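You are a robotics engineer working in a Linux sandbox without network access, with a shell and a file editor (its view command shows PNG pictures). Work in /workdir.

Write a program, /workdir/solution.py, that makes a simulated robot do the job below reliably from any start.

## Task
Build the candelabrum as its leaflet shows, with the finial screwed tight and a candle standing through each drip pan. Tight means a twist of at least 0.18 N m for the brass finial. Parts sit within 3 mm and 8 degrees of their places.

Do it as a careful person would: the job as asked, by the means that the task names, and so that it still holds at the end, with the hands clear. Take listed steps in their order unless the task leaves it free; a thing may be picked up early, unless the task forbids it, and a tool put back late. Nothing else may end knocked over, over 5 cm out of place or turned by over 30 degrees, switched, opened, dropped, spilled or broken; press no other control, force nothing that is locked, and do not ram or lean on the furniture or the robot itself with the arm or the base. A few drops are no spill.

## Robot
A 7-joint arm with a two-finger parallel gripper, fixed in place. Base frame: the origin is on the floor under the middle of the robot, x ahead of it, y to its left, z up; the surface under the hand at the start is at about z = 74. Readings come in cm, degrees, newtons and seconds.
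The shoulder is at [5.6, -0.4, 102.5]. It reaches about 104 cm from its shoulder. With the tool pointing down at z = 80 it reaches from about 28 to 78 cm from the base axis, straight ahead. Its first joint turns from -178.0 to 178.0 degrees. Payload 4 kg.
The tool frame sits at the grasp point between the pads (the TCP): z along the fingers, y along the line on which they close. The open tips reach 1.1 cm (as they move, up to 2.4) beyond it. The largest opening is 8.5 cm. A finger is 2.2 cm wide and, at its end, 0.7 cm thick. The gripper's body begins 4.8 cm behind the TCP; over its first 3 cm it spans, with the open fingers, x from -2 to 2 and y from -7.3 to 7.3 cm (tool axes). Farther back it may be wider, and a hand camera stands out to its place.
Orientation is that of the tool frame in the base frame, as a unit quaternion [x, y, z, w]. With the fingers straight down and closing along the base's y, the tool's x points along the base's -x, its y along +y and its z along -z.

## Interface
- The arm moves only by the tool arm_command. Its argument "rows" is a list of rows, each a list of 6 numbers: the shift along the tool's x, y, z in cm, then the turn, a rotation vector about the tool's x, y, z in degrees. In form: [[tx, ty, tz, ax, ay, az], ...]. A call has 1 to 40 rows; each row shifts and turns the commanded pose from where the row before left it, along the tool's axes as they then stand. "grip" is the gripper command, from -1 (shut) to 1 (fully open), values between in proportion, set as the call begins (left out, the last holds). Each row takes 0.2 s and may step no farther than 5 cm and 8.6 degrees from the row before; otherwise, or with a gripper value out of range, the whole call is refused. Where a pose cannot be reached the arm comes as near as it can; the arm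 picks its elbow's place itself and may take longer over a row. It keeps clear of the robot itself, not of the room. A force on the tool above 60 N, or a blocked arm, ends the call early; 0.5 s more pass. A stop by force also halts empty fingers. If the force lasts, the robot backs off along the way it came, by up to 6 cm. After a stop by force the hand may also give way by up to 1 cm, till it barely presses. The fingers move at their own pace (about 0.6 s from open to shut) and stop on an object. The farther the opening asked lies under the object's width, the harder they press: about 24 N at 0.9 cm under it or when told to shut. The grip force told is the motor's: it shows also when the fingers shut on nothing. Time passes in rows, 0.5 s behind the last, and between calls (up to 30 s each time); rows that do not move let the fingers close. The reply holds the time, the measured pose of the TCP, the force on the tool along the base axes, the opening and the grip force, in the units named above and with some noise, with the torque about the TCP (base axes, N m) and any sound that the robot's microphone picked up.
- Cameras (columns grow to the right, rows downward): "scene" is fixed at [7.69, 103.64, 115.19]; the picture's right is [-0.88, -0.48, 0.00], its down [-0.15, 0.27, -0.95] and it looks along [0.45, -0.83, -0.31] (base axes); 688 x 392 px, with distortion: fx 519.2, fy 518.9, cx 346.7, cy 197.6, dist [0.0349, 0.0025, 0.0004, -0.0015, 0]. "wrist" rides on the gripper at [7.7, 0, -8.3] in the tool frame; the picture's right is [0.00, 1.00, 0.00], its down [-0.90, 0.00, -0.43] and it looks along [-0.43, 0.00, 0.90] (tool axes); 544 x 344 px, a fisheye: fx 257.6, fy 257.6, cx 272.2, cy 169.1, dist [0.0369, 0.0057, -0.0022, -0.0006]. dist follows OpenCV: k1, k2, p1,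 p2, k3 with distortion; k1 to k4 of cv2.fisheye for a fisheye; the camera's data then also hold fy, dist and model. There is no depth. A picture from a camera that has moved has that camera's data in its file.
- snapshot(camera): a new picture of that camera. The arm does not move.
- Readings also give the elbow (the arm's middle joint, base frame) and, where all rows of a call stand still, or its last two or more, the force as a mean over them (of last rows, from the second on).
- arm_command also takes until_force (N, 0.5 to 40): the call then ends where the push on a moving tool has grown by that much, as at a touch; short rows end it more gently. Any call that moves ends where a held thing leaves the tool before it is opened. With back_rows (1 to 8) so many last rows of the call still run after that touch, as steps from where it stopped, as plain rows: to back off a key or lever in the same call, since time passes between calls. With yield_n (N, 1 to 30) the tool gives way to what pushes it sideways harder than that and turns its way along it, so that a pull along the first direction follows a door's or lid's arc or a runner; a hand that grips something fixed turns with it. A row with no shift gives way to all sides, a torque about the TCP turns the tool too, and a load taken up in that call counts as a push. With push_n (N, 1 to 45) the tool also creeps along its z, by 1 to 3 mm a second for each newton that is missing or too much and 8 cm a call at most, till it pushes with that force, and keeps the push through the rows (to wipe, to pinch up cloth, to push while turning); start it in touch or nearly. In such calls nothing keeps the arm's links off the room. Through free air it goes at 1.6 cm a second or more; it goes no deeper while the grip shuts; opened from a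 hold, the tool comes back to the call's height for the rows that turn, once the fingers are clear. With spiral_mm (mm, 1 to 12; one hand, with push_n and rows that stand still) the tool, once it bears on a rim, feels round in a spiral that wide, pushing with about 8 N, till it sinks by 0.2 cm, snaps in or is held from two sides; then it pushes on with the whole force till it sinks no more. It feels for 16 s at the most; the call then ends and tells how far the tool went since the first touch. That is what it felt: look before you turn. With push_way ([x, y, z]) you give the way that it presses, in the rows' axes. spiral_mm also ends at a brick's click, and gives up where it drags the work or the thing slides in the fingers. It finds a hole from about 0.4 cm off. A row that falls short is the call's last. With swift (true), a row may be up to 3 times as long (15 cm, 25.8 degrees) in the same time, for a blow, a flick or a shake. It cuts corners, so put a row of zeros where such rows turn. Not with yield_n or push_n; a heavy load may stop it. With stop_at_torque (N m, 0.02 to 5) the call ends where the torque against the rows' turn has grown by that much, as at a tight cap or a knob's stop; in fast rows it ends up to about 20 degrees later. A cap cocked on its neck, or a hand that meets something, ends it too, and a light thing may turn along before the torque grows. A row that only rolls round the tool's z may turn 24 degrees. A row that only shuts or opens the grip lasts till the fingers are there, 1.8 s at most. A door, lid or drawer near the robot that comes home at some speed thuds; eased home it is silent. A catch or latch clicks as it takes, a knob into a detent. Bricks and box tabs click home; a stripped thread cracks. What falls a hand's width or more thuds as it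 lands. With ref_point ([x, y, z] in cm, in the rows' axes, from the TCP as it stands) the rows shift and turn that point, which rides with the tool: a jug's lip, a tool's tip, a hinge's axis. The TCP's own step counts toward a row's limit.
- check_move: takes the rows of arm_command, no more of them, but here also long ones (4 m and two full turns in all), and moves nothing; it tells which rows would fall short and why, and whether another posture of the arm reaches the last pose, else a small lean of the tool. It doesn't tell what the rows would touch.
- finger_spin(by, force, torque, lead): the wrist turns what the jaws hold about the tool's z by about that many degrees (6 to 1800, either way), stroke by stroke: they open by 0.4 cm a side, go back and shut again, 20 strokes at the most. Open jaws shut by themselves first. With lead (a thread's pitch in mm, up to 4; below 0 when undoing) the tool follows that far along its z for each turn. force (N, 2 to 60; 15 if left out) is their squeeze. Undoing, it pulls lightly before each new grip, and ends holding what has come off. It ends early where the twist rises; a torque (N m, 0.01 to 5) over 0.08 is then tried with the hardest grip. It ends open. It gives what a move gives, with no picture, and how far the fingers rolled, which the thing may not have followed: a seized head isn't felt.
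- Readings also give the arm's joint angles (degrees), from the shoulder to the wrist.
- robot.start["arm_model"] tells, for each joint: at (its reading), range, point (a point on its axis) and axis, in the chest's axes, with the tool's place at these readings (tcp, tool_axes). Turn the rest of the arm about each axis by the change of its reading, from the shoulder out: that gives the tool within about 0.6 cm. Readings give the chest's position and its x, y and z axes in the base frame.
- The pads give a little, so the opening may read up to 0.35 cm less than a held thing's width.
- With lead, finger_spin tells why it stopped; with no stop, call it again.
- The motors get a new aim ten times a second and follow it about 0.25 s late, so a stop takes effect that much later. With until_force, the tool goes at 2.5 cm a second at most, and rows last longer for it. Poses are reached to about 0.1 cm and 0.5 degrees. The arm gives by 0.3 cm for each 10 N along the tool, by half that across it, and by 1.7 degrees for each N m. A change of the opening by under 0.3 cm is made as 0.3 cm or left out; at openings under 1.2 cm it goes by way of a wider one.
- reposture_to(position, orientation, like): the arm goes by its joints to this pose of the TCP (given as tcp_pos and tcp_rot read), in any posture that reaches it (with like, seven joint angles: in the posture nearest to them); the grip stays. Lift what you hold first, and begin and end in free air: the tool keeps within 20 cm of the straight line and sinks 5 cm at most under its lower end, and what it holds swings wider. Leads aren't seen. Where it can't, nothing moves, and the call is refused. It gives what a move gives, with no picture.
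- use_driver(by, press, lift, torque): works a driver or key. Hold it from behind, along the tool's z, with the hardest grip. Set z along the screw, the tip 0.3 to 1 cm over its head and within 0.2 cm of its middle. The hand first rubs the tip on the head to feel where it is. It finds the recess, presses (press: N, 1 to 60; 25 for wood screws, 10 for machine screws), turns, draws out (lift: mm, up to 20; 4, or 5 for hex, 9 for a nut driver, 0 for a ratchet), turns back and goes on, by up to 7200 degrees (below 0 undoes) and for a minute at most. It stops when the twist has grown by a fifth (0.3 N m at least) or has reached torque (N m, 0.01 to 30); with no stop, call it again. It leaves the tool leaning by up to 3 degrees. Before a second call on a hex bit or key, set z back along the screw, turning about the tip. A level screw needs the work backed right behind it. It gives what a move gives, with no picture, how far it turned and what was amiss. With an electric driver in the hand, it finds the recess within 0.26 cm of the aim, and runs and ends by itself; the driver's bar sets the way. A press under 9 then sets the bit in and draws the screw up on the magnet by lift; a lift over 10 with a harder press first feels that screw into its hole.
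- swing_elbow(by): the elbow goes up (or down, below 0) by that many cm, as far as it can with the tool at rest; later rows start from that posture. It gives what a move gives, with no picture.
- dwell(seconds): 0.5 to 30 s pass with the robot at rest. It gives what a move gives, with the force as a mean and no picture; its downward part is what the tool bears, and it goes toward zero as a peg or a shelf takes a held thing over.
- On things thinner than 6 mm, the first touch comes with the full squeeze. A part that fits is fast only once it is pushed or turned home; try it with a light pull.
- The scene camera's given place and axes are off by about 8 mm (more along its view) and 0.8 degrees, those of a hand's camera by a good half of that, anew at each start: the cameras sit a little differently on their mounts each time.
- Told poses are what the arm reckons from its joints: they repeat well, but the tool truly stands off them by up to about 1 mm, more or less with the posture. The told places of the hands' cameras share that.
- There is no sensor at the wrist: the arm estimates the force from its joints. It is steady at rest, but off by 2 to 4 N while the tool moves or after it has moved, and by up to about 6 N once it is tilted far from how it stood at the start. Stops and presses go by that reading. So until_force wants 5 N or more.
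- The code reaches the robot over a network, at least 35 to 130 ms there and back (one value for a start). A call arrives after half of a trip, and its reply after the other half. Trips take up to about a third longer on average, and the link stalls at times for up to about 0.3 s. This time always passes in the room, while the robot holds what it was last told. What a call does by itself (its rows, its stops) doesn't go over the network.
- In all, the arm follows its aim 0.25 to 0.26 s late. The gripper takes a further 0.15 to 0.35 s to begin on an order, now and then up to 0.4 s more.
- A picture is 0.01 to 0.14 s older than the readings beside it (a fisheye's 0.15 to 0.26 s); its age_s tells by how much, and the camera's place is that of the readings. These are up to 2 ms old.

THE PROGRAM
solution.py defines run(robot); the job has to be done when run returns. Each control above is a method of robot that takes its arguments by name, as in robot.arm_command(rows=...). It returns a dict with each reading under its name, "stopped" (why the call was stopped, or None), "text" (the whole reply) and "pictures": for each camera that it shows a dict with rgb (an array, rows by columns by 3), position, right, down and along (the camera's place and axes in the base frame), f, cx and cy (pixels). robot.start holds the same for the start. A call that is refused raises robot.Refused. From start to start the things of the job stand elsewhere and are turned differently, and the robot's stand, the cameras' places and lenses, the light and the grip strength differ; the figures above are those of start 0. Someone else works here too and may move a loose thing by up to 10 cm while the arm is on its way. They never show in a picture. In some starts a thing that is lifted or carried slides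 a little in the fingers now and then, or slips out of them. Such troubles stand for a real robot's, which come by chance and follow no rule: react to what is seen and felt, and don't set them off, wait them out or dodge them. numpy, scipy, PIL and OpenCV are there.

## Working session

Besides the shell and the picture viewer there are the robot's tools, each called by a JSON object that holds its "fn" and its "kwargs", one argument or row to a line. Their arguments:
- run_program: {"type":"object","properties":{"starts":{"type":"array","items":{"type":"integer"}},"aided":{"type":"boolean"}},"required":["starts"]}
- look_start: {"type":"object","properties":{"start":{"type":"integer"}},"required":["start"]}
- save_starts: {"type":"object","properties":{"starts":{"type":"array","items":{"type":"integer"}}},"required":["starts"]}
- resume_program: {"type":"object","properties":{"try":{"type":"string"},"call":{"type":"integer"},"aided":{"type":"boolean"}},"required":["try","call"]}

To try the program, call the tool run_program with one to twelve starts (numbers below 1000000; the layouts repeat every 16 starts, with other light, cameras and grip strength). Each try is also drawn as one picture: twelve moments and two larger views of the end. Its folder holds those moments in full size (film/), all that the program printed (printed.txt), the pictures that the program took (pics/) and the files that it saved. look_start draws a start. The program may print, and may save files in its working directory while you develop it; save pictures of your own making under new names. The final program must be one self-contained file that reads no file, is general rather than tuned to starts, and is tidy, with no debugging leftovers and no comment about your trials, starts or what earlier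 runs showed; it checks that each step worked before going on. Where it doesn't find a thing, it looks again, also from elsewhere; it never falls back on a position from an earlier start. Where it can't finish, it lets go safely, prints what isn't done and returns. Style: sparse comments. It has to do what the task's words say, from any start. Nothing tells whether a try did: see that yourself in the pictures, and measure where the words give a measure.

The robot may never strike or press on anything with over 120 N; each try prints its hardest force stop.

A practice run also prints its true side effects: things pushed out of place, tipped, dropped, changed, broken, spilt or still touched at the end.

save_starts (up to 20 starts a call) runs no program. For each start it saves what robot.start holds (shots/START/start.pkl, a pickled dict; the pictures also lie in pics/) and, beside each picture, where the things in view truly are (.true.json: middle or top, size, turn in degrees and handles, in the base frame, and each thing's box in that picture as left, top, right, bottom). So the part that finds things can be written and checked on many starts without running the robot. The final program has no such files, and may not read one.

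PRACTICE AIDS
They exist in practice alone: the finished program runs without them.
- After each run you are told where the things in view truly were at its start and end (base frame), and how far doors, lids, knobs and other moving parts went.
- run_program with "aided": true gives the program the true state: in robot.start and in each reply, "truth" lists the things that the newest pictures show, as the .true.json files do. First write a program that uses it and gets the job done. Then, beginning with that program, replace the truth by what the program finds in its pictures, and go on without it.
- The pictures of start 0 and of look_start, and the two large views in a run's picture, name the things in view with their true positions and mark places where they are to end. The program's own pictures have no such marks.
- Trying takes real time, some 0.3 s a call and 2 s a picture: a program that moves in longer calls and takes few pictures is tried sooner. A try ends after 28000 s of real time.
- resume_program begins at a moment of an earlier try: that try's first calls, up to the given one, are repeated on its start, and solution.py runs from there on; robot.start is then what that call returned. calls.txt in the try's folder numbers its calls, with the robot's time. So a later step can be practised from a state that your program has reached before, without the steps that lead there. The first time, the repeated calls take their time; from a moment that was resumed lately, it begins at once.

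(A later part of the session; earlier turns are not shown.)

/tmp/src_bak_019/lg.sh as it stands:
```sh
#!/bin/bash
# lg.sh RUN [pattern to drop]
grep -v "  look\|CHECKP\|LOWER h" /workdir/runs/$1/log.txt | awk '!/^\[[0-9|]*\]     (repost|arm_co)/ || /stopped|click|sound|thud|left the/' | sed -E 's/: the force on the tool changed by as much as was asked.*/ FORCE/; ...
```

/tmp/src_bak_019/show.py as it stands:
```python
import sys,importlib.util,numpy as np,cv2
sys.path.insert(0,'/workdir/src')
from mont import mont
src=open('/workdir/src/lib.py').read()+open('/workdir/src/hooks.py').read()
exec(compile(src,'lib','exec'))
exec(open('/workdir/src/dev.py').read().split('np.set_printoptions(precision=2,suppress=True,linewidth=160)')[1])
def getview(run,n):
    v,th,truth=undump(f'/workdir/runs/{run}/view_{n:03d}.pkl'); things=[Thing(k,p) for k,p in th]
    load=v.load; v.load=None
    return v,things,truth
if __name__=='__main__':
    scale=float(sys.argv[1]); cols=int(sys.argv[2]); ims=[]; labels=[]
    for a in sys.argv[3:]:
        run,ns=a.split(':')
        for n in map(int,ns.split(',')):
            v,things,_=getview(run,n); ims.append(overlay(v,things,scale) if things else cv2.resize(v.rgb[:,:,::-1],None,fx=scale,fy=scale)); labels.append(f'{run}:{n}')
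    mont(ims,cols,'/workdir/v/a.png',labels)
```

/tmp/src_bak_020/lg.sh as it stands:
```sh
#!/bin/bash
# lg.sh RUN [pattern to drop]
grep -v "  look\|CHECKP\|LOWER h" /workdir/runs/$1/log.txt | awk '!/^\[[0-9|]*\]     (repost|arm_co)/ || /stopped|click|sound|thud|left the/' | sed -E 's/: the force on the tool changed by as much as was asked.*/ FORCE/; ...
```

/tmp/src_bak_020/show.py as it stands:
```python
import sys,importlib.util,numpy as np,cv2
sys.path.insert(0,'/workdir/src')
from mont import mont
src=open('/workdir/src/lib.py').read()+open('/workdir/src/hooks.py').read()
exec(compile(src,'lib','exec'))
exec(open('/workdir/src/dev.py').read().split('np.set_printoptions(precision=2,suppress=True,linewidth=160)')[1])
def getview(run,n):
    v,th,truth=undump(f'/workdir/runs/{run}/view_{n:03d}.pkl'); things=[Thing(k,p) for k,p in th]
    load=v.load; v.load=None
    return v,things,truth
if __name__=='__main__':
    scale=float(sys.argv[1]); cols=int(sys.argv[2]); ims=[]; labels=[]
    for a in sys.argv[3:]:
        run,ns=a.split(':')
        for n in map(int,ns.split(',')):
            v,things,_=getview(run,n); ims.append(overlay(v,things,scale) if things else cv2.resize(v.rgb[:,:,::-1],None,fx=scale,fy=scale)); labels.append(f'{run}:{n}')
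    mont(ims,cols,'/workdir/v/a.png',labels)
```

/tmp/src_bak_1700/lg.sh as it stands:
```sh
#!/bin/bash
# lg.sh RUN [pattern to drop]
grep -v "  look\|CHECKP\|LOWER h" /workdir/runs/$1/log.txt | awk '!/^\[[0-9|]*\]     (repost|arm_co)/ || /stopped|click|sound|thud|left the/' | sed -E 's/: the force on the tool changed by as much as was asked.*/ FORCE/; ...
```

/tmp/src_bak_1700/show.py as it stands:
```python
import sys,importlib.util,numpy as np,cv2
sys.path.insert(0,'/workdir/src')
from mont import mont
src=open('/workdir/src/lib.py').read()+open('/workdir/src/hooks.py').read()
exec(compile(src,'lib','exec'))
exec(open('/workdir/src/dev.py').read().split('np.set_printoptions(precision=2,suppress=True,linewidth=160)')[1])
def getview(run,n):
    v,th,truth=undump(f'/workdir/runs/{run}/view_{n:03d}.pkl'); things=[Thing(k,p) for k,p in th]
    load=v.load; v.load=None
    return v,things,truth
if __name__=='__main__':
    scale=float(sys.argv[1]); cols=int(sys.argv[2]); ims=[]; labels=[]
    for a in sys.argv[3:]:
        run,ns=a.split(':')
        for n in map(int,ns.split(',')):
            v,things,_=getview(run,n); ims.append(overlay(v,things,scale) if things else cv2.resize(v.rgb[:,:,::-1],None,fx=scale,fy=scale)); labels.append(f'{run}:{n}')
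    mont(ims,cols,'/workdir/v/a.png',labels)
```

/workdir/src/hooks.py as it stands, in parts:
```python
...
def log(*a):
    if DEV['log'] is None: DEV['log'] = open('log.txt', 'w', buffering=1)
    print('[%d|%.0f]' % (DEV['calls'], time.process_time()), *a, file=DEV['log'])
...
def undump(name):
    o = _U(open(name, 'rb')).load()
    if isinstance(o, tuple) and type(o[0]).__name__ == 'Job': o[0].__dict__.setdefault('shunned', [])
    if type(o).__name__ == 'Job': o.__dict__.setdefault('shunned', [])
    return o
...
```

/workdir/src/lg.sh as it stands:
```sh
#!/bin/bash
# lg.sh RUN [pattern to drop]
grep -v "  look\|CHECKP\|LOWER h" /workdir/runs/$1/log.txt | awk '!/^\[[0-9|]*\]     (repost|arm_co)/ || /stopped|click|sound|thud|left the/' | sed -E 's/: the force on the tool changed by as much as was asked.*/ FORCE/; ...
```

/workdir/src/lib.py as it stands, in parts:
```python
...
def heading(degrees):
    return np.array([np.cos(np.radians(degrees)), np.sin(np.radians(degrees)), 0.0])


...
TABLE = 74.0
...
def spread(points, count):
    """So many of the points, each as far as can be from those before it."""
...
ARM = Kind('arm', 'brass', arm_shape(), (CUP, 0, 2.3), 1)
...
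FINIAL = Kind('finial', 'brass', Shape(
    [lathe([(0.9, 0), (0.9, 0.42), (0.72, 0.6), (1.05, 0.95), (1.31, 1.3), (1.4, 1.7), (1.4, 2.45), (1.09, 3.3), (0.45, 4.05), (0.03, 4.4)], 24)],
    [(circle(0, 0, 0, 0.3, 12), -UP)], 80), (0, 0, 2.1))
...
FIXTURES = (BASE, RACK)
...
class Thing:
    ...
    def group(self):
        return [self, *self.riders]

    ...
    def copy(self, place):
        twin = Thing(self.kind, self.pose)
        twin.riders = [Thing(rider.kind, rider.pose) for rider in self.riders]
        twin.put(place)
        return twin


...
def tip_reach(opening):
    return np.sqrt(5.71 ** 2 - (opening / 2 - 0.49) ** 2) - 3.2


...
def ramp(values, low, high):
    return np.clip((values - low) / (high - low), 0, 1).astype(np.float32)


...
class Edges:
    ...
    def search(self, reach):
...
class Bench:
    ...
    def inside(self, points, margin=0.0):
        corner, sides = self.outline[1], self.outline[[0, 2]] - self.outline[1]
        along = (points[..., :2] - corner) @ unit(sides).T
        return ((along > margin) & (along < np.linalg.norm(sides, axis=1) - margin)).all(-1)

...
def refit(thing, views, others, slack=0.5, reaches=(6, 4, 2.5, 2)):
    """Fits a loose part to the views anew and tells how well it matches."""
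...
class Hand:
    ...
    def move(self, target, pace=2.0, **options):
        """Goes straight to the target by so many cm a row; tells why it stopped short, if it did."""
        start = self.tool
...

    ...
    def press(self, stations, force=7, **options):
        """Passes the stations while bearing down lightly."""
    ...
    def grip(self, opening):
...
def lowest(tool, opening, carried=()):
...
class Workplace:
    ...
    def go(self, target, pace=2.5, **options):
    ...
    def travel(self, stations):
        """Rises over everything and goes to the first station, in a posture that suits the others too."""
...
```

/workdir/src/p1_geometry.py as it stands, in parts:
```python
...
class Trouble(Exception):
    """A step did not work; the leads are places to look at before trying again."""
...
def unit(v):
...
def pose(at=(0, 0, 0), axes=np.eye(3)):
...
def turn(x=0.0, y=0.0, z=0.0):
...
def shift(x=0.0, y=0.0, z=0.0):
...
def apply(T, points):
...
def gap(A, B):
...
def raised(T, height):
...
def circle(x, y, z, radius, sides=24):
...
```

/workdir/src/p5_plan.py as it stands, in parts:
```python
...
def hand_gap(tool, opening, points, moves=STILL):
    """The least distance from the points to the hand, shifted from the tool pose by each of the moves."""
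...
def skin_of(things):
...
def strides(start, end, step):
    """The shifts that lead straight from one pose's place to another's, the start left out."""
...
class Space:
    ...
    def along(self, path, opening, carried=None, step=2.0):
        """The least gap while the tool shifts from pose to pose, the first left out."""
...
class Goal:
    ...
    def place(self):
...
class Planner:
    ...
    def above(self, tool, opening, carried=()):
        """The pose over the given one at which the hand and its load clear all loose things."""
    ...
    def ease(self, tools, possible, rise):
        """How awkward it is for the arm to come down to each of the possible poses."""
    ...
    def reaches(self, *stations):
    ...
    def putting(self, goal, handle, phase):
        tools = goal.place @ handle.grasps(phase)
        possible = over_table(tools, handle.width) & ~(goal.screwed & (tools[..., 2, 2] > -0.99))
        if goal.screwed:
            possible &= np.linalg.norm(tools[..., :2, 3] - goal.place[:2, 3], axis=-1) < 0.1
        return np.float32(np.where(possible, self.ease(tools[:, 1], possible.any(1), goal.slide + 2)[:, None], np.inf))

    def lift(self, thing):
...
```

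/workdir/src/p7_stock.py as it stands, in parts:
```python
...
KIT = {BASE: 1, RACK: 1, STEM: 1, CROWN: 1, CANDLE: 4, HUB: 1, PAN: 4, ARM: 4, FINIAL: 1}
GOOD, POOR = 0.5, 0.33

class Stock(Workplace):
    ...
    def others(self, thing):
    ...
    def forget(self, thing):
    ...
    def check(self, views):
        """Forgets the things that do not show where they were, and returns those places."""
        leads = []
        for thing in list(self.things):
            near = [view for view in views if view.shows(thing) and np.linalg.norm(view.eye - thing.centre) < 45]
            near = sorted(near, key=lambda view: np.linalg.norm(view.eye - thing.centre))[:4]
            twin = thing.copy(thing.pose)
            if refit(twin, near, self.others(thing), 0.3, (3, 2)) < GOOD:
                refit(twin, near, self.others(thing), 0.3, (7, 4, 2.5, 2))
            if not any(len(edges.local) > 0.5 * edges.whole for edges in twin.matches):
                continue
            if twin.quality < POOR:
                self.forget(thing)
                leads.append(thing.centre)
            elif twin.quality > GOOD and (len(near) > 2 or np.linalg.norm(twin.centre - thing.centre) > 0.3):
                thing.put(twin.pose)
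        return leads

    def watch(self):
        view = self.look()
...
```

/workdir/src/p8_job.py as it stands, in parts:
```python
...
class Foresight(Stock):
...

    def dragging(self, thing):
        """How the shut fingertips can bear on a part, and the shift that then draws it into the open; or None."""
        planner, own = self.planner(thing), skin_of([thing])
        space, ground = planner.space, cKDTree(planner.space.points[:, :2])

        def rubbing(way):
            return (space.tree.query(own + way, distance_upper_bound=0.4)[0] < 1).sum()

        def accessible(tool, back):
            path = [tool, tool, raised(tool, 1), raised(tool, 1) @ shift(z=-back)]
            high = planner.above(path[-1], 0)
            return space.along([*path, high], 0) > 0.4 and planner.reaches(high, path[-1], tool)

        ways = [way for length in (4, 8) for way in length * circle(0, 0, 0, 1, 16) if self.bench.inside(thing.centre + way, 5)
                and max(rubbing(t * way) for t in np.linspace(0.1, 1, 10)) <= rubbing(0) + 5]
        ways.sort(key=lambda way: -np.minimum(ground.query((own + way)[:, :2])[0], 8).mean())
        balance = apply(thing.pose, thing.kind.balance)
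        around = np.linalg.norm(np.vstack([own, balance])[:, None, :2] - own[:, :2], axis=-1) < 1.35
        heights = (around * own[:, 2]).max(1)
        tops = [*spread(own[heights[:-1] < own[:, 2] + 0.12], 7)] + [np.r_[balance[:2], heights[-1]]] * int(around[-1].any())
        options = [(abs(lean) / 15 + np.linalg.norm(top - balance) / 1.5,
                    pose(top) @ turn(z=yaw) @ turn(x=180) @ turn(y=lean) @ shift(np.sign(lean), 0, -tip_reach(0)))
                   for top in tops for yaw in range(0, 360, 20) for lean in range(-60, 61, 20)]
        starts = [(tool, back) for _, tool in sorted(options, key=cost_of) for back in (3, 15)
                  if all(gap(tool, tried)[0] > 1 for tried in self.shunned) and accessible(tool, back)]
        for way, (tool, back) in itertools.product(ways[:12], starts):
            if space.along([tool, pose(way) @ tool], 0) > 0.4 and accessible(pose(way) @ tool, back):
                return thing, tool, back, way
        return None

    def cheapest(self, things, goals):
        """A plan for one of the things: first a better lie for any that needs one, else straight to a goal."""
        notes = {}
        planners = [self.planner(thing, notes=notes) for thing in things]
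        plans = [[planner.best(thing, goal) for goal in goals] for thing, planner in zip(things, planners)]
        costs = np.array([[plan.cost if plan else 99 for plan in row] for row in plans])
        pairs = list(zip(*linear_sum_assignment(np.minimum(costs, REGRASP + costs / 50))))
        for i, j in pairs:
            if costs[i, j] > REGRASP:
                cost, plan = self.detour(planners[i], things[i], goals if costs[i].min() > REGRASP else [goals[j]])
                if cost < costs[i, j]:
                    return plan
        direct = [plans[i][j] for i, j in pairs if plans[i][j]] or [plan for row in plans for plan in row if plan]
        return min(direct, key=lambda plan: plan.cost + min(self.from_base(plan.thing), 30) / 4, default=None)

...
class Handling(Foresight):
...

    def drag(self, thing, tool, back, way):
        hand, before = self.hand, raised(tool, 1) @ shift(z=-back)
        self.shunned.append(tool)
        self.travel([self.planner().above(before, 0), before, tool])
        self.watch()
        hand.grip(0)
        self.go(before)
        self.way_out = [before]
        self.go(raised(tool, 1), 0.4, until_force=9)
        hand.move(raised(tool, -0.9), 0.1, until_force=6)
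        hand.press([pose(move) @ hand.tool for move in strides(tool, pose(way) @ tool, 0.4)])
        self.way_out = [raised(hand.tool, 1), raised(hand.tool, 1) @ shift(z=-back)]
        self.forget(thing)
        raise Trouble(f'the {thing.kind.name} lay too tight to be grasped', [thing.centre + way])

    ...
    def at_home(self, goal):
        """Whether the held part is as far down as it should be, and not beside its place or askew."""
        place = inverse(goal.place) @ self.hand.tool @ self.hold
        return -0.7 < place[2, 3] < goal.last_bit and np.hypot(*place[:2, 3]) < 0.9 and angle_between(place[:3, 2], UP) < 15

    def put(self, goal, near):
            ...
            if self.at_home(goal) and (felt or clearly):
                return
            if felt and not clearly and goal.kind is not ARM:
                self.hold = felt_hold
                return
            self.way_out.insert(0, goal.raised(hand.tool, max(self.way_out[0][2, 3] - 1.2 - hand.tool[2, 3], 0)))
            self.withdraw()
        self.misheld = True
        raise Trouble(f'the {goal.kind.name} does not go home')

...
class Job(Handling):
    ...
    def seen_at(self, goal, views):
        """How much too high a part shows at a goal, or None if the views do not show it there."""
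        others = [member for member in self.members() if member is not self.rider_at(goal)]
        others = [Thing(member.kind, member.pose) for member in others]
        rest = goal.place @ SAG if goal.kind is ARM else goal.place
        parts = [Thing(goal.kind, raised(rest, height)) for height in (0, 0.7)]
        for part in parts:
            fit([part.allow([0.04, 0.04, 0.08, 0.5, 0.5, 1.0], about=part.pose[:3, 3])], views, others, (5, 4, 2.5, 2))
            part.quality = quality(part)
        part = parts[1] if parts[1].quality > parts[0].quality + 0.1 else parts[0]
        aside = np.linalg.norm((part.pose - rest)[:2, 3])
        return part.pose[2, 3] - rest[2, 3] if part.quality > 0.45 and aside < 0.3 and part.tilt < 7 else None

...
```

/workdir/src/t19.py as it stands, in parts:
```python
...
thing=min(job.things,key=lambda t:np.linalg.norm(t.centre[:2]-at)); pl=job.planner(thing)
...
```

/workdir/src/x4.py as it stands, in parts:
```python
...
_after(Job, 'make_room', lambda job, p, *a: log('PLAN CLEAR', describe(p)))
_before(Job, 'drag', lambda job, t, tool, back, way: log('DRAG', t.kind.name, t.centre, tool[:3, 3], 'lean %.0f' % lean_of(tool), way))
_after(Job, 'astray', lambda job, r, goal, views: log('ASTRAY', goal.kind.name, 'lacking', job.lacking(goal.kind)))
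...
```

```bash
cd /workdir/src; cat > /tmp/q.py <<'E'
import glob,re,collections,numpy as np
Q=collections.defaultdict(list); low=[]
for f in sorted(glob.glob('/workdir/runs/0[12][019]_start*/log.txt')):
    if not re.search('/(019|020|021)_',f): continue
    kind=None
    for l in open(f):
        m=re.search(r'PUT ([a-z ]+) \[(.*?)\]',l)
        if m: kind=m.group(1) if float(m.group(2).split()[2])>77.5 else None
        m=re.search(r'sight base .* q ([\d.]+)',l)
        if m and kind:
            q=float(m.group(1)); Q[kind].append(q)
            if q<0.55: low.append((f.split('/')[3],l.split(']')[0],kind,q))
for k,v in Q.items(): print(k,len(v),np.percentile(v,[0,5,25,50,100]).round(2))
print(low)
E
python /tmp/q.py; python show.py 1.6 2 021_start42:72,76,66 021_start47:39,40 021_start23:22
```

```text
stem 26 [0.77 0.8  0.85 0.86 0.89]
hub 27 [0.78 0.79 0.82 0.85 0.89]
arm 206 [0.   0.56 0.73 0.76 0.9 ]
crown 24 [0.69 0.69 0.72 0.74 0.83]
finial 25 [0.18 0.7  0.72 0.74 0.81]
drip pan 184 [0.49 0.63 0.7  0.72 0.88]
candle 186 [0.62 0.67 0.71 0.74 0.83]
[('019_start22', '[159|43', 'arm', 0.0), ('019_start28', '[229|46', 'arm', 0.0), ('019_start29', '[344|127', 'arm', 0.0), ('020_start21', '[269|64', 'arm', 0.0), ('020_start21', '[272|65', 'arm', 0.52), ('020_start21', '[513|104', 'drip pan', 0.54), ('020_start44', '[271|52', 'arm', 0.44), ('020_start44', '[517|87', 'drip pan', 0.52), ('021_start23', '[519|137', 'drip pan', 0.49), ('021_start23', '[522|140', 'drip pan', 0.51), ('021_start32', '[273|106', 'arm', 0.53), ('021_start38', '[164|77', 'arm', 0.0), ('021_start42', '[421|137', 'finial', 0.18), ('021_start47', '[199|75', 'arm', 0.42), ('021_start47', '[379|110', 'arm', 0.0)]
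```

View /workdir/v/a.png

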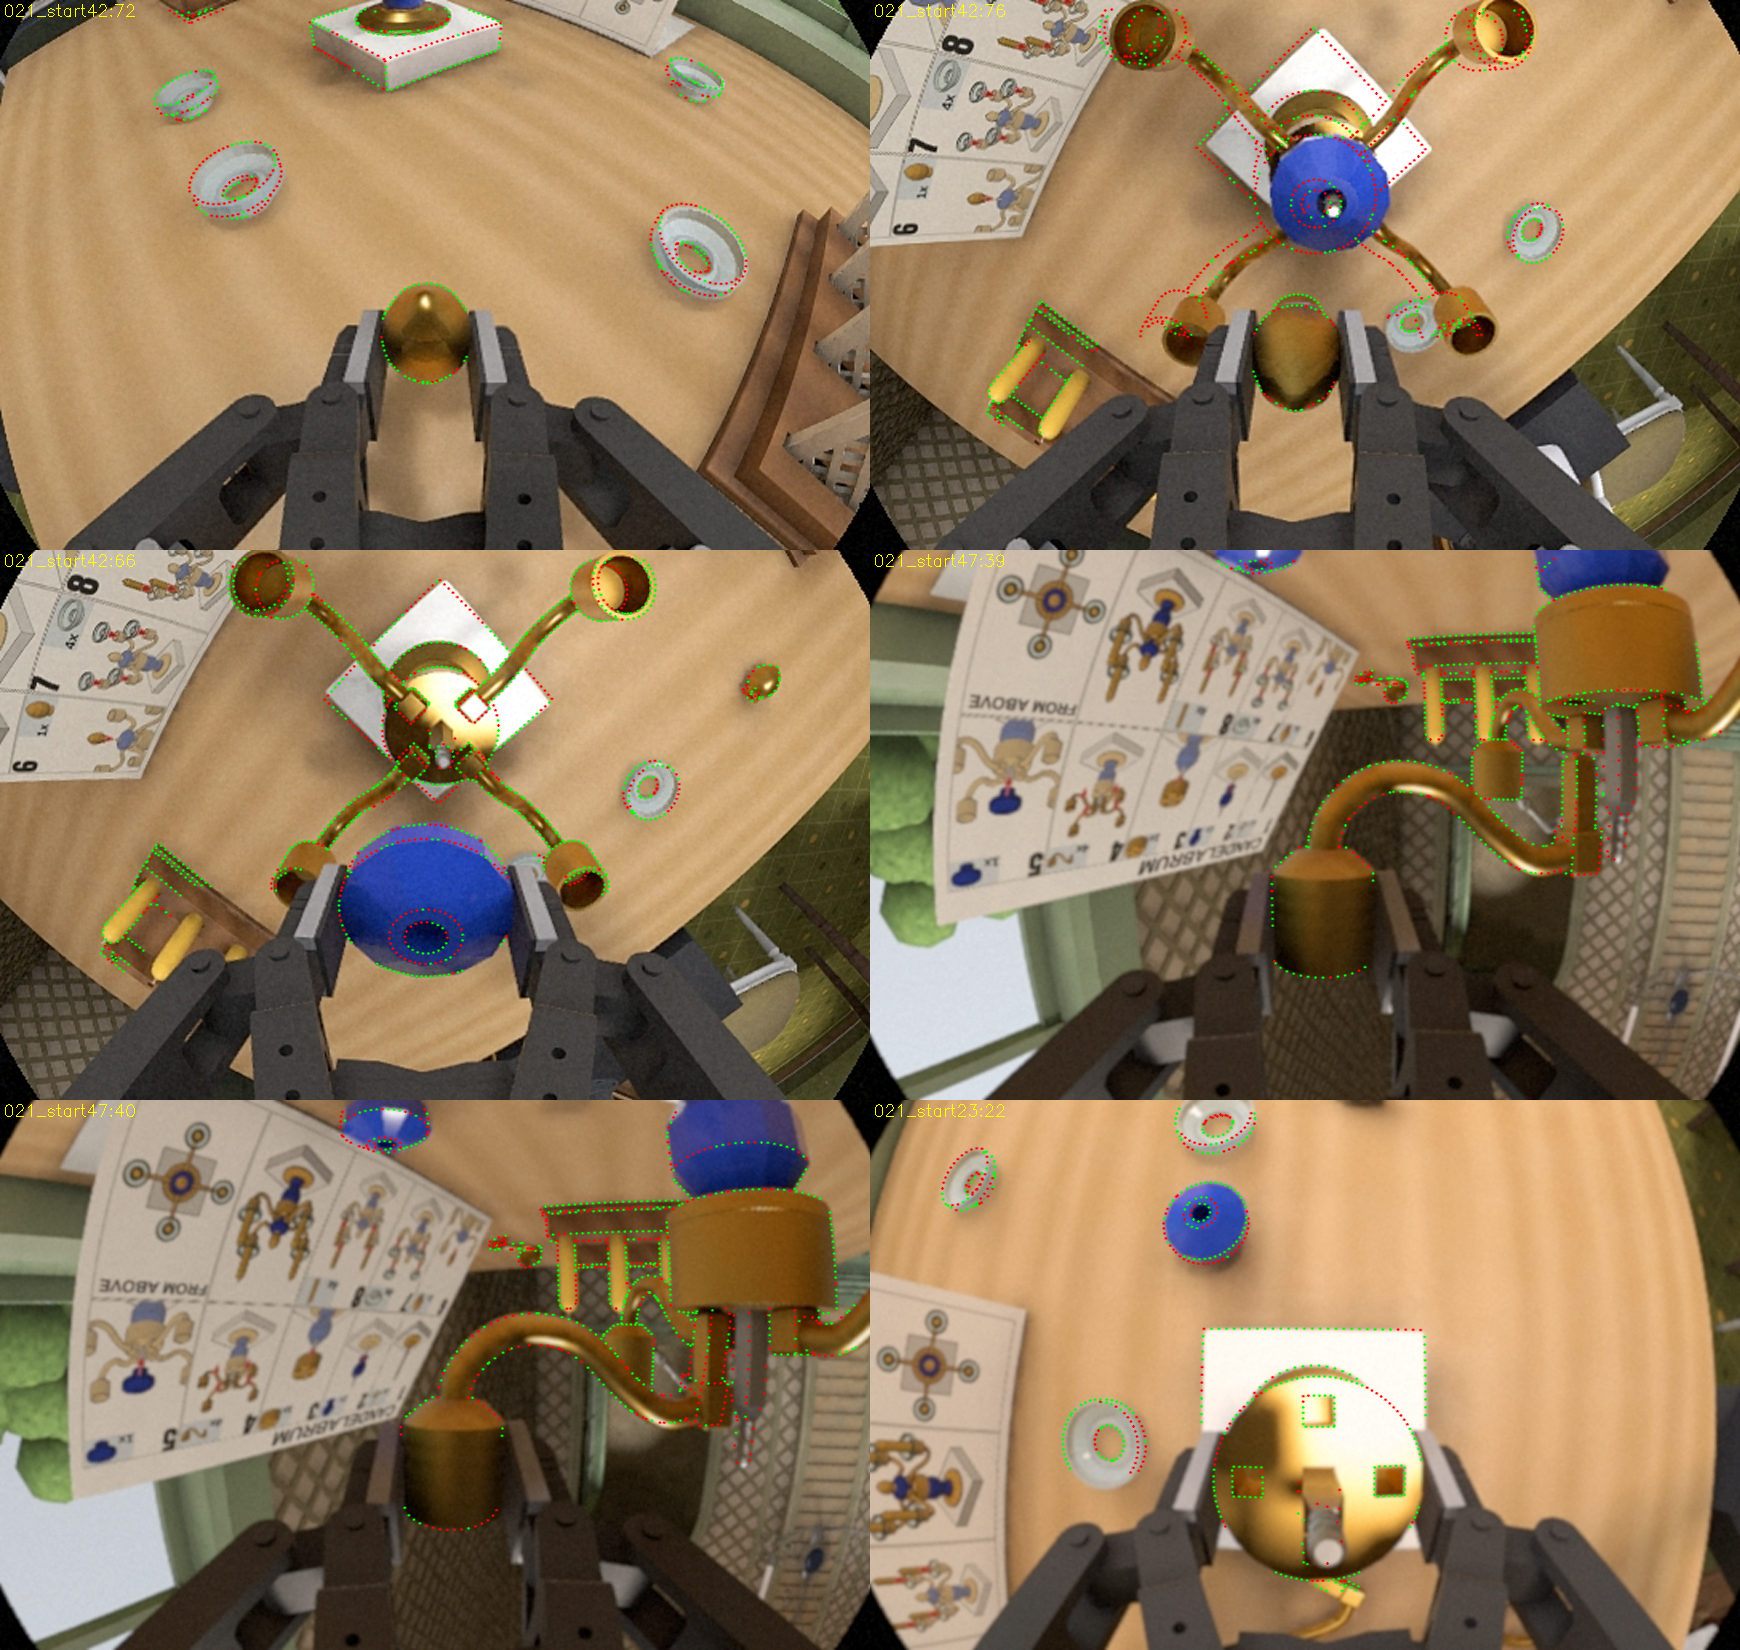

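```bash
cd /workdir/src; cat > /tmp/q.py <<'E'
import glob,re,collections,numpy as np,sys
R=collections.defaultdict(list)
for f in sorted(glob.glob('/workdir/runs/*_start*/log.txt')):
    if not re.search(sys.argv[1],f): continue
    cur=None
    for l in open(f):
        m=re.search(r'PUT ([a-z ]+) \[(.*?)\] lean (-?\d+)',l)
        if m:
            cur=None
            if float(m.group(2).split()[2])>77.5:
                cur=dict(lean=abs(int(m.group(3))),h=[],co=0,f=f.split('/')[3]+l.split('|')[0],tr=''); R[m.group(1)].append(cur)
        if cur is not None:
            m=re.search(r'LOWERED h (-?[\d.]+)',l)
            if m: cur['h'].append(float(m.group(1)))
            if 'COAXED' in l: cur['co']+=1
            if 'TROUBLE' in l and not cur['tr']: cur['tr']=l.split('TROUBLE')[1][:32]
            if 'PLAN' in l: cur=None
for k,v in R.items():
    print(k)
    for lo,hi in ((0,15),(15,35),(35,55),(55,70),(70,85),(85,181)):
        w=[c for c in v if lo<=c['lean']<hi and c['h']]
        if w: print('  lean',lo,hi,len(w),'coaxed',sum(c['co']>0 or len(c['h'])>1 for c in w),[(c['f'],c['lean'],c['tr']) for c in w if c['tr']])
E
python /tmp/q.py '/(019|020|021)_'; W=170 ./lg.sh 021_start47 | awk -F'[][|]' '($2>=178 && $2<=215) || ($2>=273 && $2<=330)'
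```

```text
stem
  lean 15 35 24 coaxed 1 []
hub
  lean 15 35 24 coaxed 3 [('021_start23[88', 30, ' the hub does not sit right [arr')]
arm
  lean 0 15 32 coaxed 0 [('020_start19[190', 0, ' something is no longer where it')]
  lean 15 35 17 coaxed 0 []
  lean 35 55 29 coaxed 0 [('021_start32[269', 50, ' the arm has slid in the fingers')]
  lean 55 70 7 coaxed 1 []
  lean 70 85 10 coaxed 2 [('021_start47[194', 80, ' the arm does not go home []\n')]
  lean 85 181 5 coaxed 2 []
crown
  lean 0 15 13 coaxed 0 []
  lean 15 35 10 coaxed 1 []
  lean 35 55 1 coaxed 0 []
finial
  lean 0 15 24 coaxed 4 [('021_start42[417', 1, ' the finial does not show on the')]
drip pan
  lean 0 15 55 coaxed 0 []
  lean 15 35 30 coaxed 0 []
  lean 35 55 5 coaxed 0 []
  lean 55 70 2 coaxed 0 []
candle
  lean 0 15 69 coaxed 2 []
  lean 15 35 23 coaxed 0 []
[179|68] seen arm -0.03 (q 0.65 off [-0. 0.02 -0.03] tilt 2.1) (q 0.32 off [ 0.05 -0.01 0.63] tilt 2.0)
[179|68] SEATED arm
[179|72] PLAN arm at [67.64 9.67 75.54] tilt 84 cost 4.2 (pick lean 4 roll 0, o1.6, b5) -> GOAL
[194|73] PICKED moved [ 0. -0.02 -0.1 ] open 2.88
[194|73] PUT arm [ 56.79 -15.5 88.19] lean -80
[199|75] held q 0.69 SLID d [ 0.08 0.07 -0.11] [-5.01 -9.68 -1.39] tilt 9.6 
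[199|75] sight base [ 55.11 -14.56 74. ] yaw -27.0 q 0.42 goal [ 56.75 -15.47 88.19]
[202|76] held q 0.69 SLID d [ 0.11 0.06 -0.15] [ -4.64 -10.27 -1.24] tilt 0.5 
[202|77] sight base [ 55.01 -14.28 74.01] yaw -28.2 q 0.76 goal [ 56.66 -15.2 88.21]
[207|77] arm_co {'rows': 5, 'until_force': 9} t412 [ 63.31 -20.23 93.45] F [-2.4 1.1 -3.6] M [ 0.21 -0.07 -0.21] o 2.88 g 30.2 stopped in row 5 FORCE
[208|77] arm_co {'rows': 9, 'until_force': 7} t414 [ 63.32 -20.23 93.43] F [-1.9 2.4 -2.9] M [ 0.28 -0.06 -0.39] o 2.88 g 30.0 stopped in row 5 FORCE
[208|77] LOWERED h 2.30
[210|79] held q 0.47 d [ 0.01 0.04 -0. ] [-1.92 0.05 -0.3 ] tilt 10.5 
[215|80] held q 0.58 SLID d [-0. 0.05 0.02] [-4.38 -3.71 -0.92] tilt 3.8 
[215|80] sight base [ 55. -14.3 74.02] yaw -28.3 q 0.76 goal [ 56.66 -15.23 88.22]
[273|86] arm_co {'rows': 36, 'until_force': 7} t493 [ 40.35 -39.59 79.59] F [-2.6 2.6 -0.6] M [-0.24 -0.13 -0.32] o 2.88 g 30.2 stopped in row 11 FORCE
[273|86] LOWERED h 0.14
[291|92] SURVEY 0
[322|99] STOCK lacking []
[322|102] PLAN arm at [ 41.92 -36.05 75.39] tilt 82 cost 3.7 (pick lean 22 roll 0, o1.6, b5) -> GOAL
```

```bash
cd /workdir/src; for f in ../runs/0{19,20,21}_start*/log.txt; do awk '/PUT finial/{on=($0 ~ /92\.[0-9]/)} on&&/LOWERED|COAXED/{printf "%s ", $NF} /finger/{if(on)print ""; on=0}' $f; done | tr '\n' '|'; echo; python top.py ../runs/021_start42/state_463.pkl 68 -11 22; python t19.py ../runs/021_start42/state_463.pkl 69.6 -11.4; cat top.py
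```

```text
0.59 |0.61 |0.60 |0.70 |0.60 |0.59 |1.22 0.59 |0.56 |0.60 |0.68 |1.42 0.80 |0.60 |0.60 |0.61 |0.60 |0.61 |0.56 |0.52 |0.62 |1.24 0.60 |1.04 0.04 |0.62 |0.64 |0.63 |
ok
lift [0.  0.  2.5]
[0.  0.  2.1] 58 {'room': 58} None
[0.  0.  2.2] 54 {'room': 54} None
# top view: python top.py state.pkl x y half [state2 ...]
import sys
exec(compile(open('/workdir/src/lib.py').read()+open('/workdir/src/hooks.py').read(),'lib','exec'))
def top(job,x,y,half,size=600):
    im=np.full((size,size,3),255,np.uint8); s=size/2/half
    P=lambda p:(int(size/2-(p[1]-y)*s),int(size/2-(p[0]-x)*s))
    pts=[(p,None) for p in job.bench.clutter]+[(p,t.kind) for t in job.members() for p in apply(t.pose,t.kind.skin)]
    for p,k in sorted(pts,key=lambda a:a[0][2]):
        c=cv2.applyColorMap(np.uint8([[np.clip((p[2]-74)*10,0,255)]]),cv2.COLORMAP_JET)[0,0].tolist()
        cv2.circle(im,P(p),2 if k else 4,c,-1 if k else 1)
    return im
if __name__=='__main__':
    a=sys.argv[1:]; ims=[]
    while a:
        ims.append(top(undump(a[0])[0],*map(float,a[1:4]))); a=a[4:]
    cv2.imwrite('/workdir/v/a.png',np.hstack(ims)); print('ok')
```

```bash
cd /workdir/src; cp ../v/a.png ../v/b.png; python show.py 1.6 2 021_start42:89,90,91,92; python - <<'E'
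import cv2,numpy as np
a=cv2.imread('/workdir/v/a.png'); b=cv2.imread('/workdir/v/b.png'); s=600/b.shape[0]; b=cv2.resize(b,None,fx=s,fy=s)
c=np.zeros((600,a.shape[1],3),np.uint8); c[:b.shape[0],:b.shape[1]]=b[:600]; cv2.imwrite('/workdir/v/a.png',np.vstack([a,c]))
E
```

```text
(no output)
```

View /workdir/v/a.png

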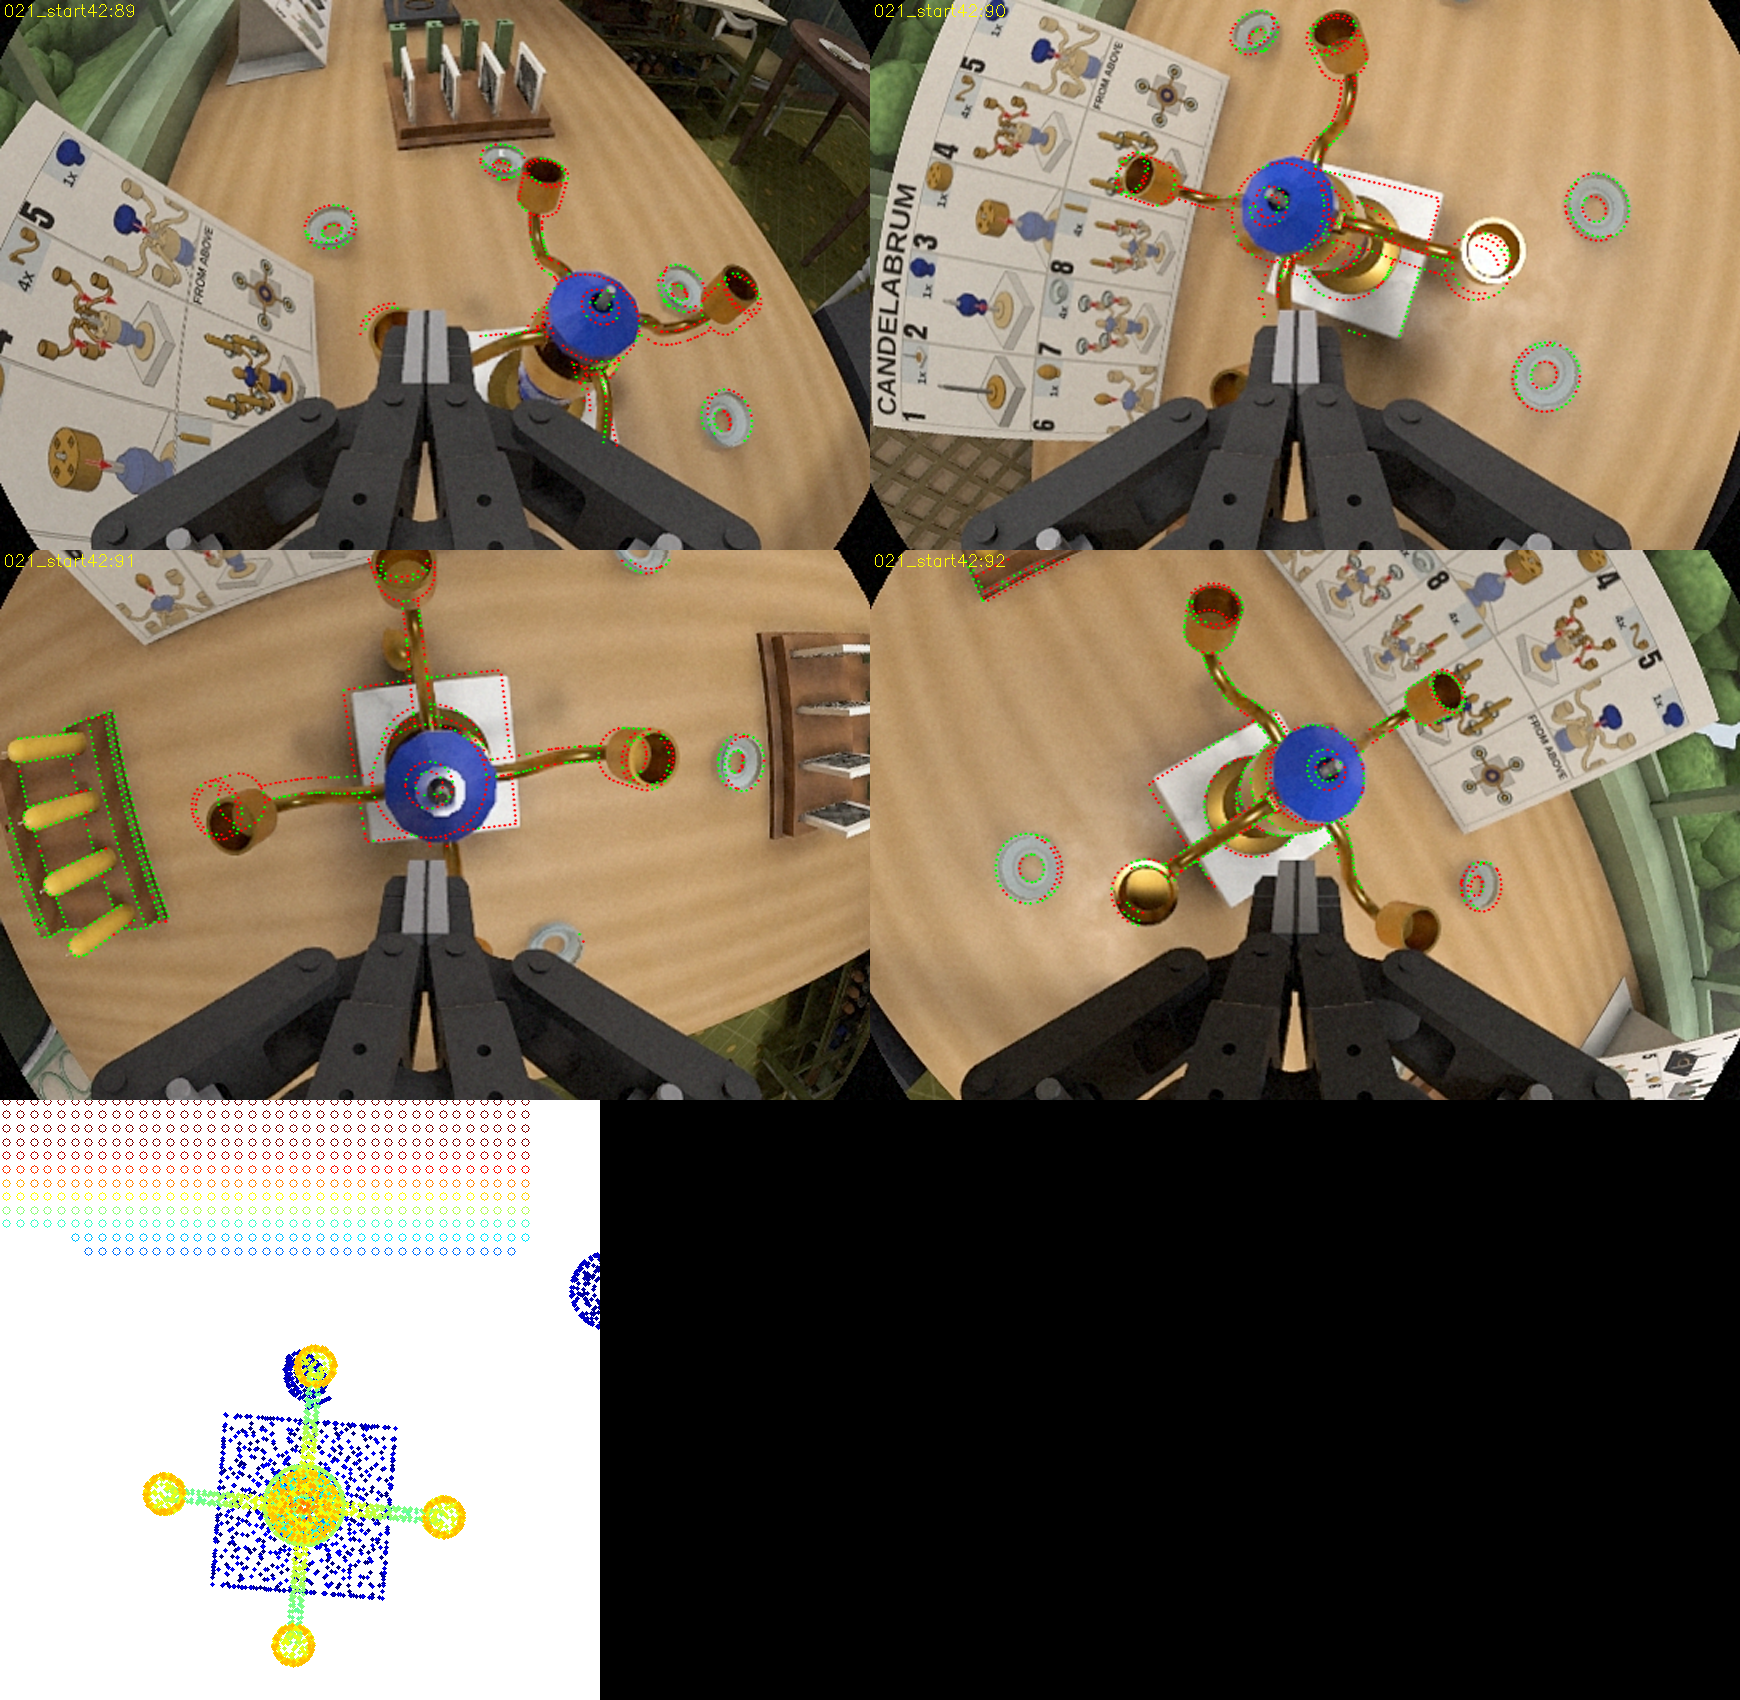

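```bash
cd /workdir/src; python - <<'E'
p='p7_stock.py'; s=open(p).read()
old=s[s.index("            near = sorted(near, key"):s.index("        return leads\n\n    def watch")]
new='''            near = sorted(near, key=lambda view: np.linalg.norm(view.eye - thing.centre))[:4]
            twin, thorough = thing.copy(thing.pose), len(near) > 2
            # One partial view can mislead about a large thing, so it may only confirm its place.
            movable = thorough or thing.kind not in FIXTURES
            if refit(twin, near, self.others(thing), 0.3, (3, 2)) < GOOD and movable:
                refit(twin, near, self.others(thing), 0.3, (7, 4, 2.5, 2))
            if not any(len(edges.local) > 0.5 * edges.whole for edges in twin.matches):
                continue
            if twin.quality < (FAIR if thorough and thing is self.base else POOR):
                self.forget(thing)
                leads.append(thing.centre)
            elif twin.quality > GOOD and movable and (thorough or np.linalg.norm(twin.centre - thing.centre) > 0.3):
                thing.put(twin.pose)
'''
s=s.replace(old,new).replace("GOOD, POOR = 0.5, 0.33","GOOD, FAIR, POOR = 0.5, 0.45, 0.33")
open(p,'w').write(s)

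p='p5_plan.py'; s=open(p).read()
s=s.replace('''        return np.float32(np.where(possible, self.ease(tools[:, 1], possible.any(1), goal.slide + 2)[:, None], np.inf))
''','''        # With the hand nearly level the camera sees a hole edge-on.
        costs = self.ease(tools[:, 1], possible.any(1), goal.slide + 2) + 8 * bool(goal.host) * ramp(tools[:, 1, :, 2, 2], -0.5, -0.26)
        return np.float32(np.where(possible, costs[:, None], np.inf))
''')
open(p,'w').write(s)

p='p8_job.py'; s=open(p).read()
old=s[s.index("    def dragging(self, thing):"):s.index("    def cheapest(")]
new='''    def dragging(self, thing):
        """How the shut fingertips can get a part into the open, bearing on it or else pushing it from behind; or None."""
        planner, own, balance = self.planner(thing), skin_of([thing]), apply(thing.pose, thing.kind.balance)
        space, ground = planner.space, cKDTree(planner.space.points[:, :2])

        def rubbing(way):
            return (space.tree.query(own + way, distance_upper_bound=0.4)[0] < 1).sum()

        def accessible(tool, back):
            path = [tool, tool, raised(tool, 1), raised(tool, 1) @ shift(z=-back)]
            high = planner.above(path[-1], 0)
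            return min(space.along([*path[1:], high], 0), hand_gap(tool, 0, space.points)) > 0.4 and planner.reaches(high, path[-1], tool)

        def touches(points):
            options = [(abs(lean) / 15 + np.linalg.norm(point - balance) / 1.5,
                        pose(point) @ turn(z=yaw) @ turn(x=180) @ turn(y=lean) @ shift(np.sign(lean), 0, -tip_reach(0)))
                       for point in points for yaw in range(0, 360, 20) for lean in range(-60, 61, 20)]
            return [(tool, back) for _, tool in sorted(options, key=cost_of) for back in (3, 15)
                    if all(gap(tool, tried)[0] > 1 for tried in self.shunned) and accessible(tool, back)]

        def behind(way):
            point = balance + unit(way) * (((own - balance) @ unit(way)).min() - 1.6)
            return [(tool, back) for tool, back in touches([np.r_[point[:2], TABLE + 0.45]])
                    if hand_gap(tool, 0, own) > 0.2 and tool[:3, 2] @ unit(way) > -0.35]

        ways = [way for length in (4, 9) for way in length * circle(0, 0, 0, 1, 16) if self.bench.inside(thing.centre + way, 5)
                and max(rubbing(t * way) for t in np.linspace(0.1, 1, 10)) <= rubbing(0) + 5]
        ways = sorted(ways, key=lambda way: -np.minimum(ground.query((own + way)[:, :2])[0], 8).mean())[:12]
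        around = np.linalg.norm(np.vstack([own, balance])[:, None, :2] - own[:, :2], axis=-1) < 1.35
        heights = (around * own[:, 2]).max(1)
        on_top = touches([*spread(own[heights[:-1] < own[:, 2] + 0.12], 7)] + [np.r_[balance[:2], heights[-1]]] * int(around[-1].any()))
        rolls = thing.kind is not ARM and 20 < thing.tilt < 160
        for bearing_down, way in itertools.product((not rolls, rolls), ways):
            for tool, back in on_top if bearing_down else behind(way):
                if space.along([tool, pose(way) @ tool], 0) > 0.3 and accessible(pose(way) @ tool, back):
                    return thing, tool, back, way, bearing_down
        return None

'''
s=s.replace(old,new)
old=s[s.index("    def drag(self"):s.index("        self.way_out = [raised(hand.tool, 1), raised")]
new='''    def drag(self, thing, tool, back, way, bearing_down):
        hand, before = self.hand, raised(tool, 1) @ shift(z=-back)
        self.shunned.append(tool)
        self.travel([self.planner().above(before, 0), before, tool])
        self.watch()
        hand.grip(0)
        self.go(before)
        self.way_out = [before]
        self.go(raised(tool, 1), 0.4, until_force=9)
        hand.move(raised(tool, -0.9 * bearing_down), 0.1, until_force=6)
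        if bearing_down:
            hand.press([pose(move) @ hand.tool for move in strides(tool, pose(way) @ tool, 0.4)])
        else:
            hand.move(pose(way) @ hand.tool, 0.25, until_force=12)
'''
s=s.replace(old,new)
s=s.replace('''        return -0.7 < place[2, 3] < goal.last_bit and''','''        least = 0.3 if goal.screwed else -0.7
        return least < place[2, 3] < goal.last_bit and''')
s=s.replace("raise Trouble(f'the {goal.kind.name} does not go home')","raise Trouble(f'the {goal.kind.name} does not go home', [goal.place[:3, 3]])")
s=s.replace("part.quality > 0.45 and","part.quality > FAIR and")
open(p,'w').write(s)
s=open('x4.py').read().replace("lambda job, t, tool, back, way: log('DRAG', t.kind.name,","lambda job, t, tool, back, way, down: log('DRAG', down, t.kind.name,"); open('x4.py','w').write(s)
E
grep -n "class Trouble" -A12 p1_geometry.py; grep -n "drag" smoke.py; ./dv.sh 14 "" ""; python t18.py ../runs/021_start42/state_463.pkl 3;  python t18.py ../runs/019_start28/state_559.pkl 2; python t18.py ../runs/015_start2/state_278.pkl 3; python t18.py ../runs/020_start20/state_283.pkl 2; python t18.py ../runs/021_start47/state_179.pkl 3
```

```text
23:class Trouble(Exception):
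24-    """A step did not work; the leads are places to look at before trying again."""
25-
26-    def __init__(self, message, leads=()):
27-        super().__init__(message)
28-        self.leads = list(leads)
29-
30-
31-class Refusal(Trouble):
32-    """The robot declined a move and stands where it stood."""
33-
34-
35-# ---------------------------------------------------------------- poses
37:j=setup(278,[52,53]); j.things=[t for t in j.things if t.kind is not ARM or t.centre[0]>60]; j.watch=j.look; attempt('drag',lambda:j.advance(j.open_goals())); attempt('rec',lambda:j.recover(Trouble('x',[np.array([73.,-2,75])]),1)); print([t.kind.name for t in j.things])
built
DRAG [ 69.63 -11.4   75.36] (array([69.84, -9.81, 78.87]), np.float64(60.000000000066166), (3, array([0., 4., 0.]), True)) 25s
DRAG [69.63 -7.4  75.36] (array([69.57, -7.52, 79.44]), np.float64(-20.00000000031485), (3, array([0., 9., 0.]), True)) 24s
finial at [69.63  1.6  75.36] tilt 89 cost 3.5 (pick lean 1 roll -0, o1.6, b5) -> park [ 42.11 -35.51  75.39] tilt 90 2s
rss 163
DRAG [ 81.19 -60.67  75.2 ] (array([ 79.64, -60.11,  77.11]), np.float64(60.00000000006615), (3, array([-2.83, -2.83,  0.  ]), True)) 9s
drip pan at [ 78.37 -63.5   75.2 ] tilt 0 cost 3.7 (pick lean 60 roll 0, o1.6, b5) -> GOAL 0s
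rss 163
arm at [24.04 38.08 75.67] tilt 69 cost 1.8 (pick lean -29 roll -0, o1.6, b5) -> GOAL 6s
DRAG [73.36 -1.72 75.48] (array([70.95, -7.79, 77.79]), np.float64(-40.000000000136595), (15, array([-0., -4.,  0.]), True)) 13s
SPARE arm at [73.36 -5.72 75.48] tilt 82 cost 12.6 (pick lean -17 roll 15, o0.9, b5) -> park [ 34.96 -55.17  74.61] tilt 85 7s
rss 188
DRAG [61.95 17.74 75.55] (array([59.13, 18.33, 78.73]), np.float64(0.00011459665254114654), (3, array([0., 4., 0.]), True)) 31s
arm at [61.95 21.74 75.55] tilt 85 cost 2.5 (pick lean -35 roll 0, o1.6, b5) -> GOAL 1s
rss 185
arm at [78.13 38.04 75.47] tilt 80 cost 5.5 (pick lean -30 roll -0, o1.6, b5) -> park [38.18 44.26 74.61] tilt 85 4s
arm at [32.12 38.35 75.53] tilt 85 cost 2.3 (pick lean -45 roll -0, o1.6, b5) -> GOAL 2s
arm at [67.64  9.67 75.54] tilt 84 cost 9.9 (pick lean 14 roll 0, o1.6, b5) -> GOAL 1s
rss 186
```

```bash
cd /workdir/src; cat > /tmp/g.py <<'E'
import sys
exec(compile(open('/workdir/src/lib.py').read()+open('/workdir/src/hooks.py').read(),'lib','exec'))
job,_=undump('/workdir/runs/021_start42/state_498.pkl')
thing=next(t for t in job.things if t.kind is FINIAL); print(thing.centre,thing.pose[:3,2],job.base.pose[:3,3])
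planner, own, balance = job.planner(thing), skin_of([thing]), apply(thing.pose, thing.kind.balance); space=planner.space
for a in range(0,360,22):
    way=heading(a)
    point = balance + unit(way) * (((own - balance) @ unit(way)).min() - 1.6); point[2]=TABLE+0.45
    c=collections.Counter(); ok=[]
    for yaw in range(0,360,20):
        for lean in range(-80,81,10):
            tool=pose(point) @ turn(z=yaw) @ turn(x=180) @ turn(y=lean) @ shift(np.sign(lean), 0, -tip_reach(0))
            if tool[:3,2]@way<-0.35: continue
            if lowest(tool,0)<TABLE+0.3: c['table']+=1; continue
            if hand_gap(tool,0,own)<0.2: c['own']+=1; continue
            if hand_gap(tool,0,space.points)<0.4: c['room']+=1; continue
            for back in (3,15):
                path=[raised(tool,1),raised(tool,1)@shift(z=-back)]; high=planner.above(path[-1],0)
                if space.along([*path,high],0)<0.4: r='way'; continue
                if not planner.reaches(high,path[-1],tool): r='reach'; continue
                r='ok'; break
            c[r]+=1
            if r=='ok': ok.append((yaw,lean,back,max([0]+[L for L in range(1,12) if space.along([tool,pose(way*L)@tool],0)>0.3])))
    print(a,dict(c),ok[:10])
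E
python /tmp/g.py
```

```text
[ 69.17 -10.6   75.38] [ 0.92  0.38 -0.  ] [ 59.77 -11.73  73.95]
0 {'room': 85, 'own': 79, 'table': 66} []
22 {'room': 38, 'own': 126, 'table': 66} []
44 {'room': 74, 'own': 89, 'table': 67} []
66 {'table': 67, 'room': 117, 'own': 48} []
88 {'table': 68, 'room': 113, 'own': 50, 'reach': 3} []
110 {'table': 72, 'room': 75, 'own': 90, 'reach': 1} []
132 {'table': 68, 'room': 79, 'own': 86, 'reach': 1} []
154 {'table': 67, 'own': 77, 'room': 86, 'reach': 2} []
176 {'table': 67, 'own': 59, 'room': 104} []
198 {'table': 66, 'own': 95, 'room': 65, 'ok': 4} [(100, -40, 3, 2), (100, -30, 3, 2), (280, 50, 3, 2), (280, 60, 3, 2)]
220 {'table': 66, 'room': 86, 'own': 70, 'ok': 7, 'way': 1} [(100, -40, 3, 2), (100, -30, 3, 2), (120, -40, 3, 0), (120, -30, 3, 0), (280, 50, 3, 1), (280, 60, 3, 1), (300, 60, 15, 0)]
242 {'table': 66, 'room': 92, 'own': 68, 'ok': 3, 'way': 1} [(260, 50, 3, 3), (280, 50, 3, 0), (280, 60, 3, 0)]
264 {'table': 67, 'room': 84, 'own': 75, 'ok': 3, 'reach': 1} [(260, 50, 3, 3), (280, 50, 15, 0), (280, 60, 3, 0)]
286 {'table': 67, 'own': 85, 'room': 78, 'ok': 2} [(260, 50, 3, 0), (260, 60, 3, 1)]
308 {'own': 87, 'room': 79, 'table': 68} []
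330 {'room': 126, 'own': 40, 'table': 72} []
352 {'room': 108, 'own': 58, 'table': 68} []
```

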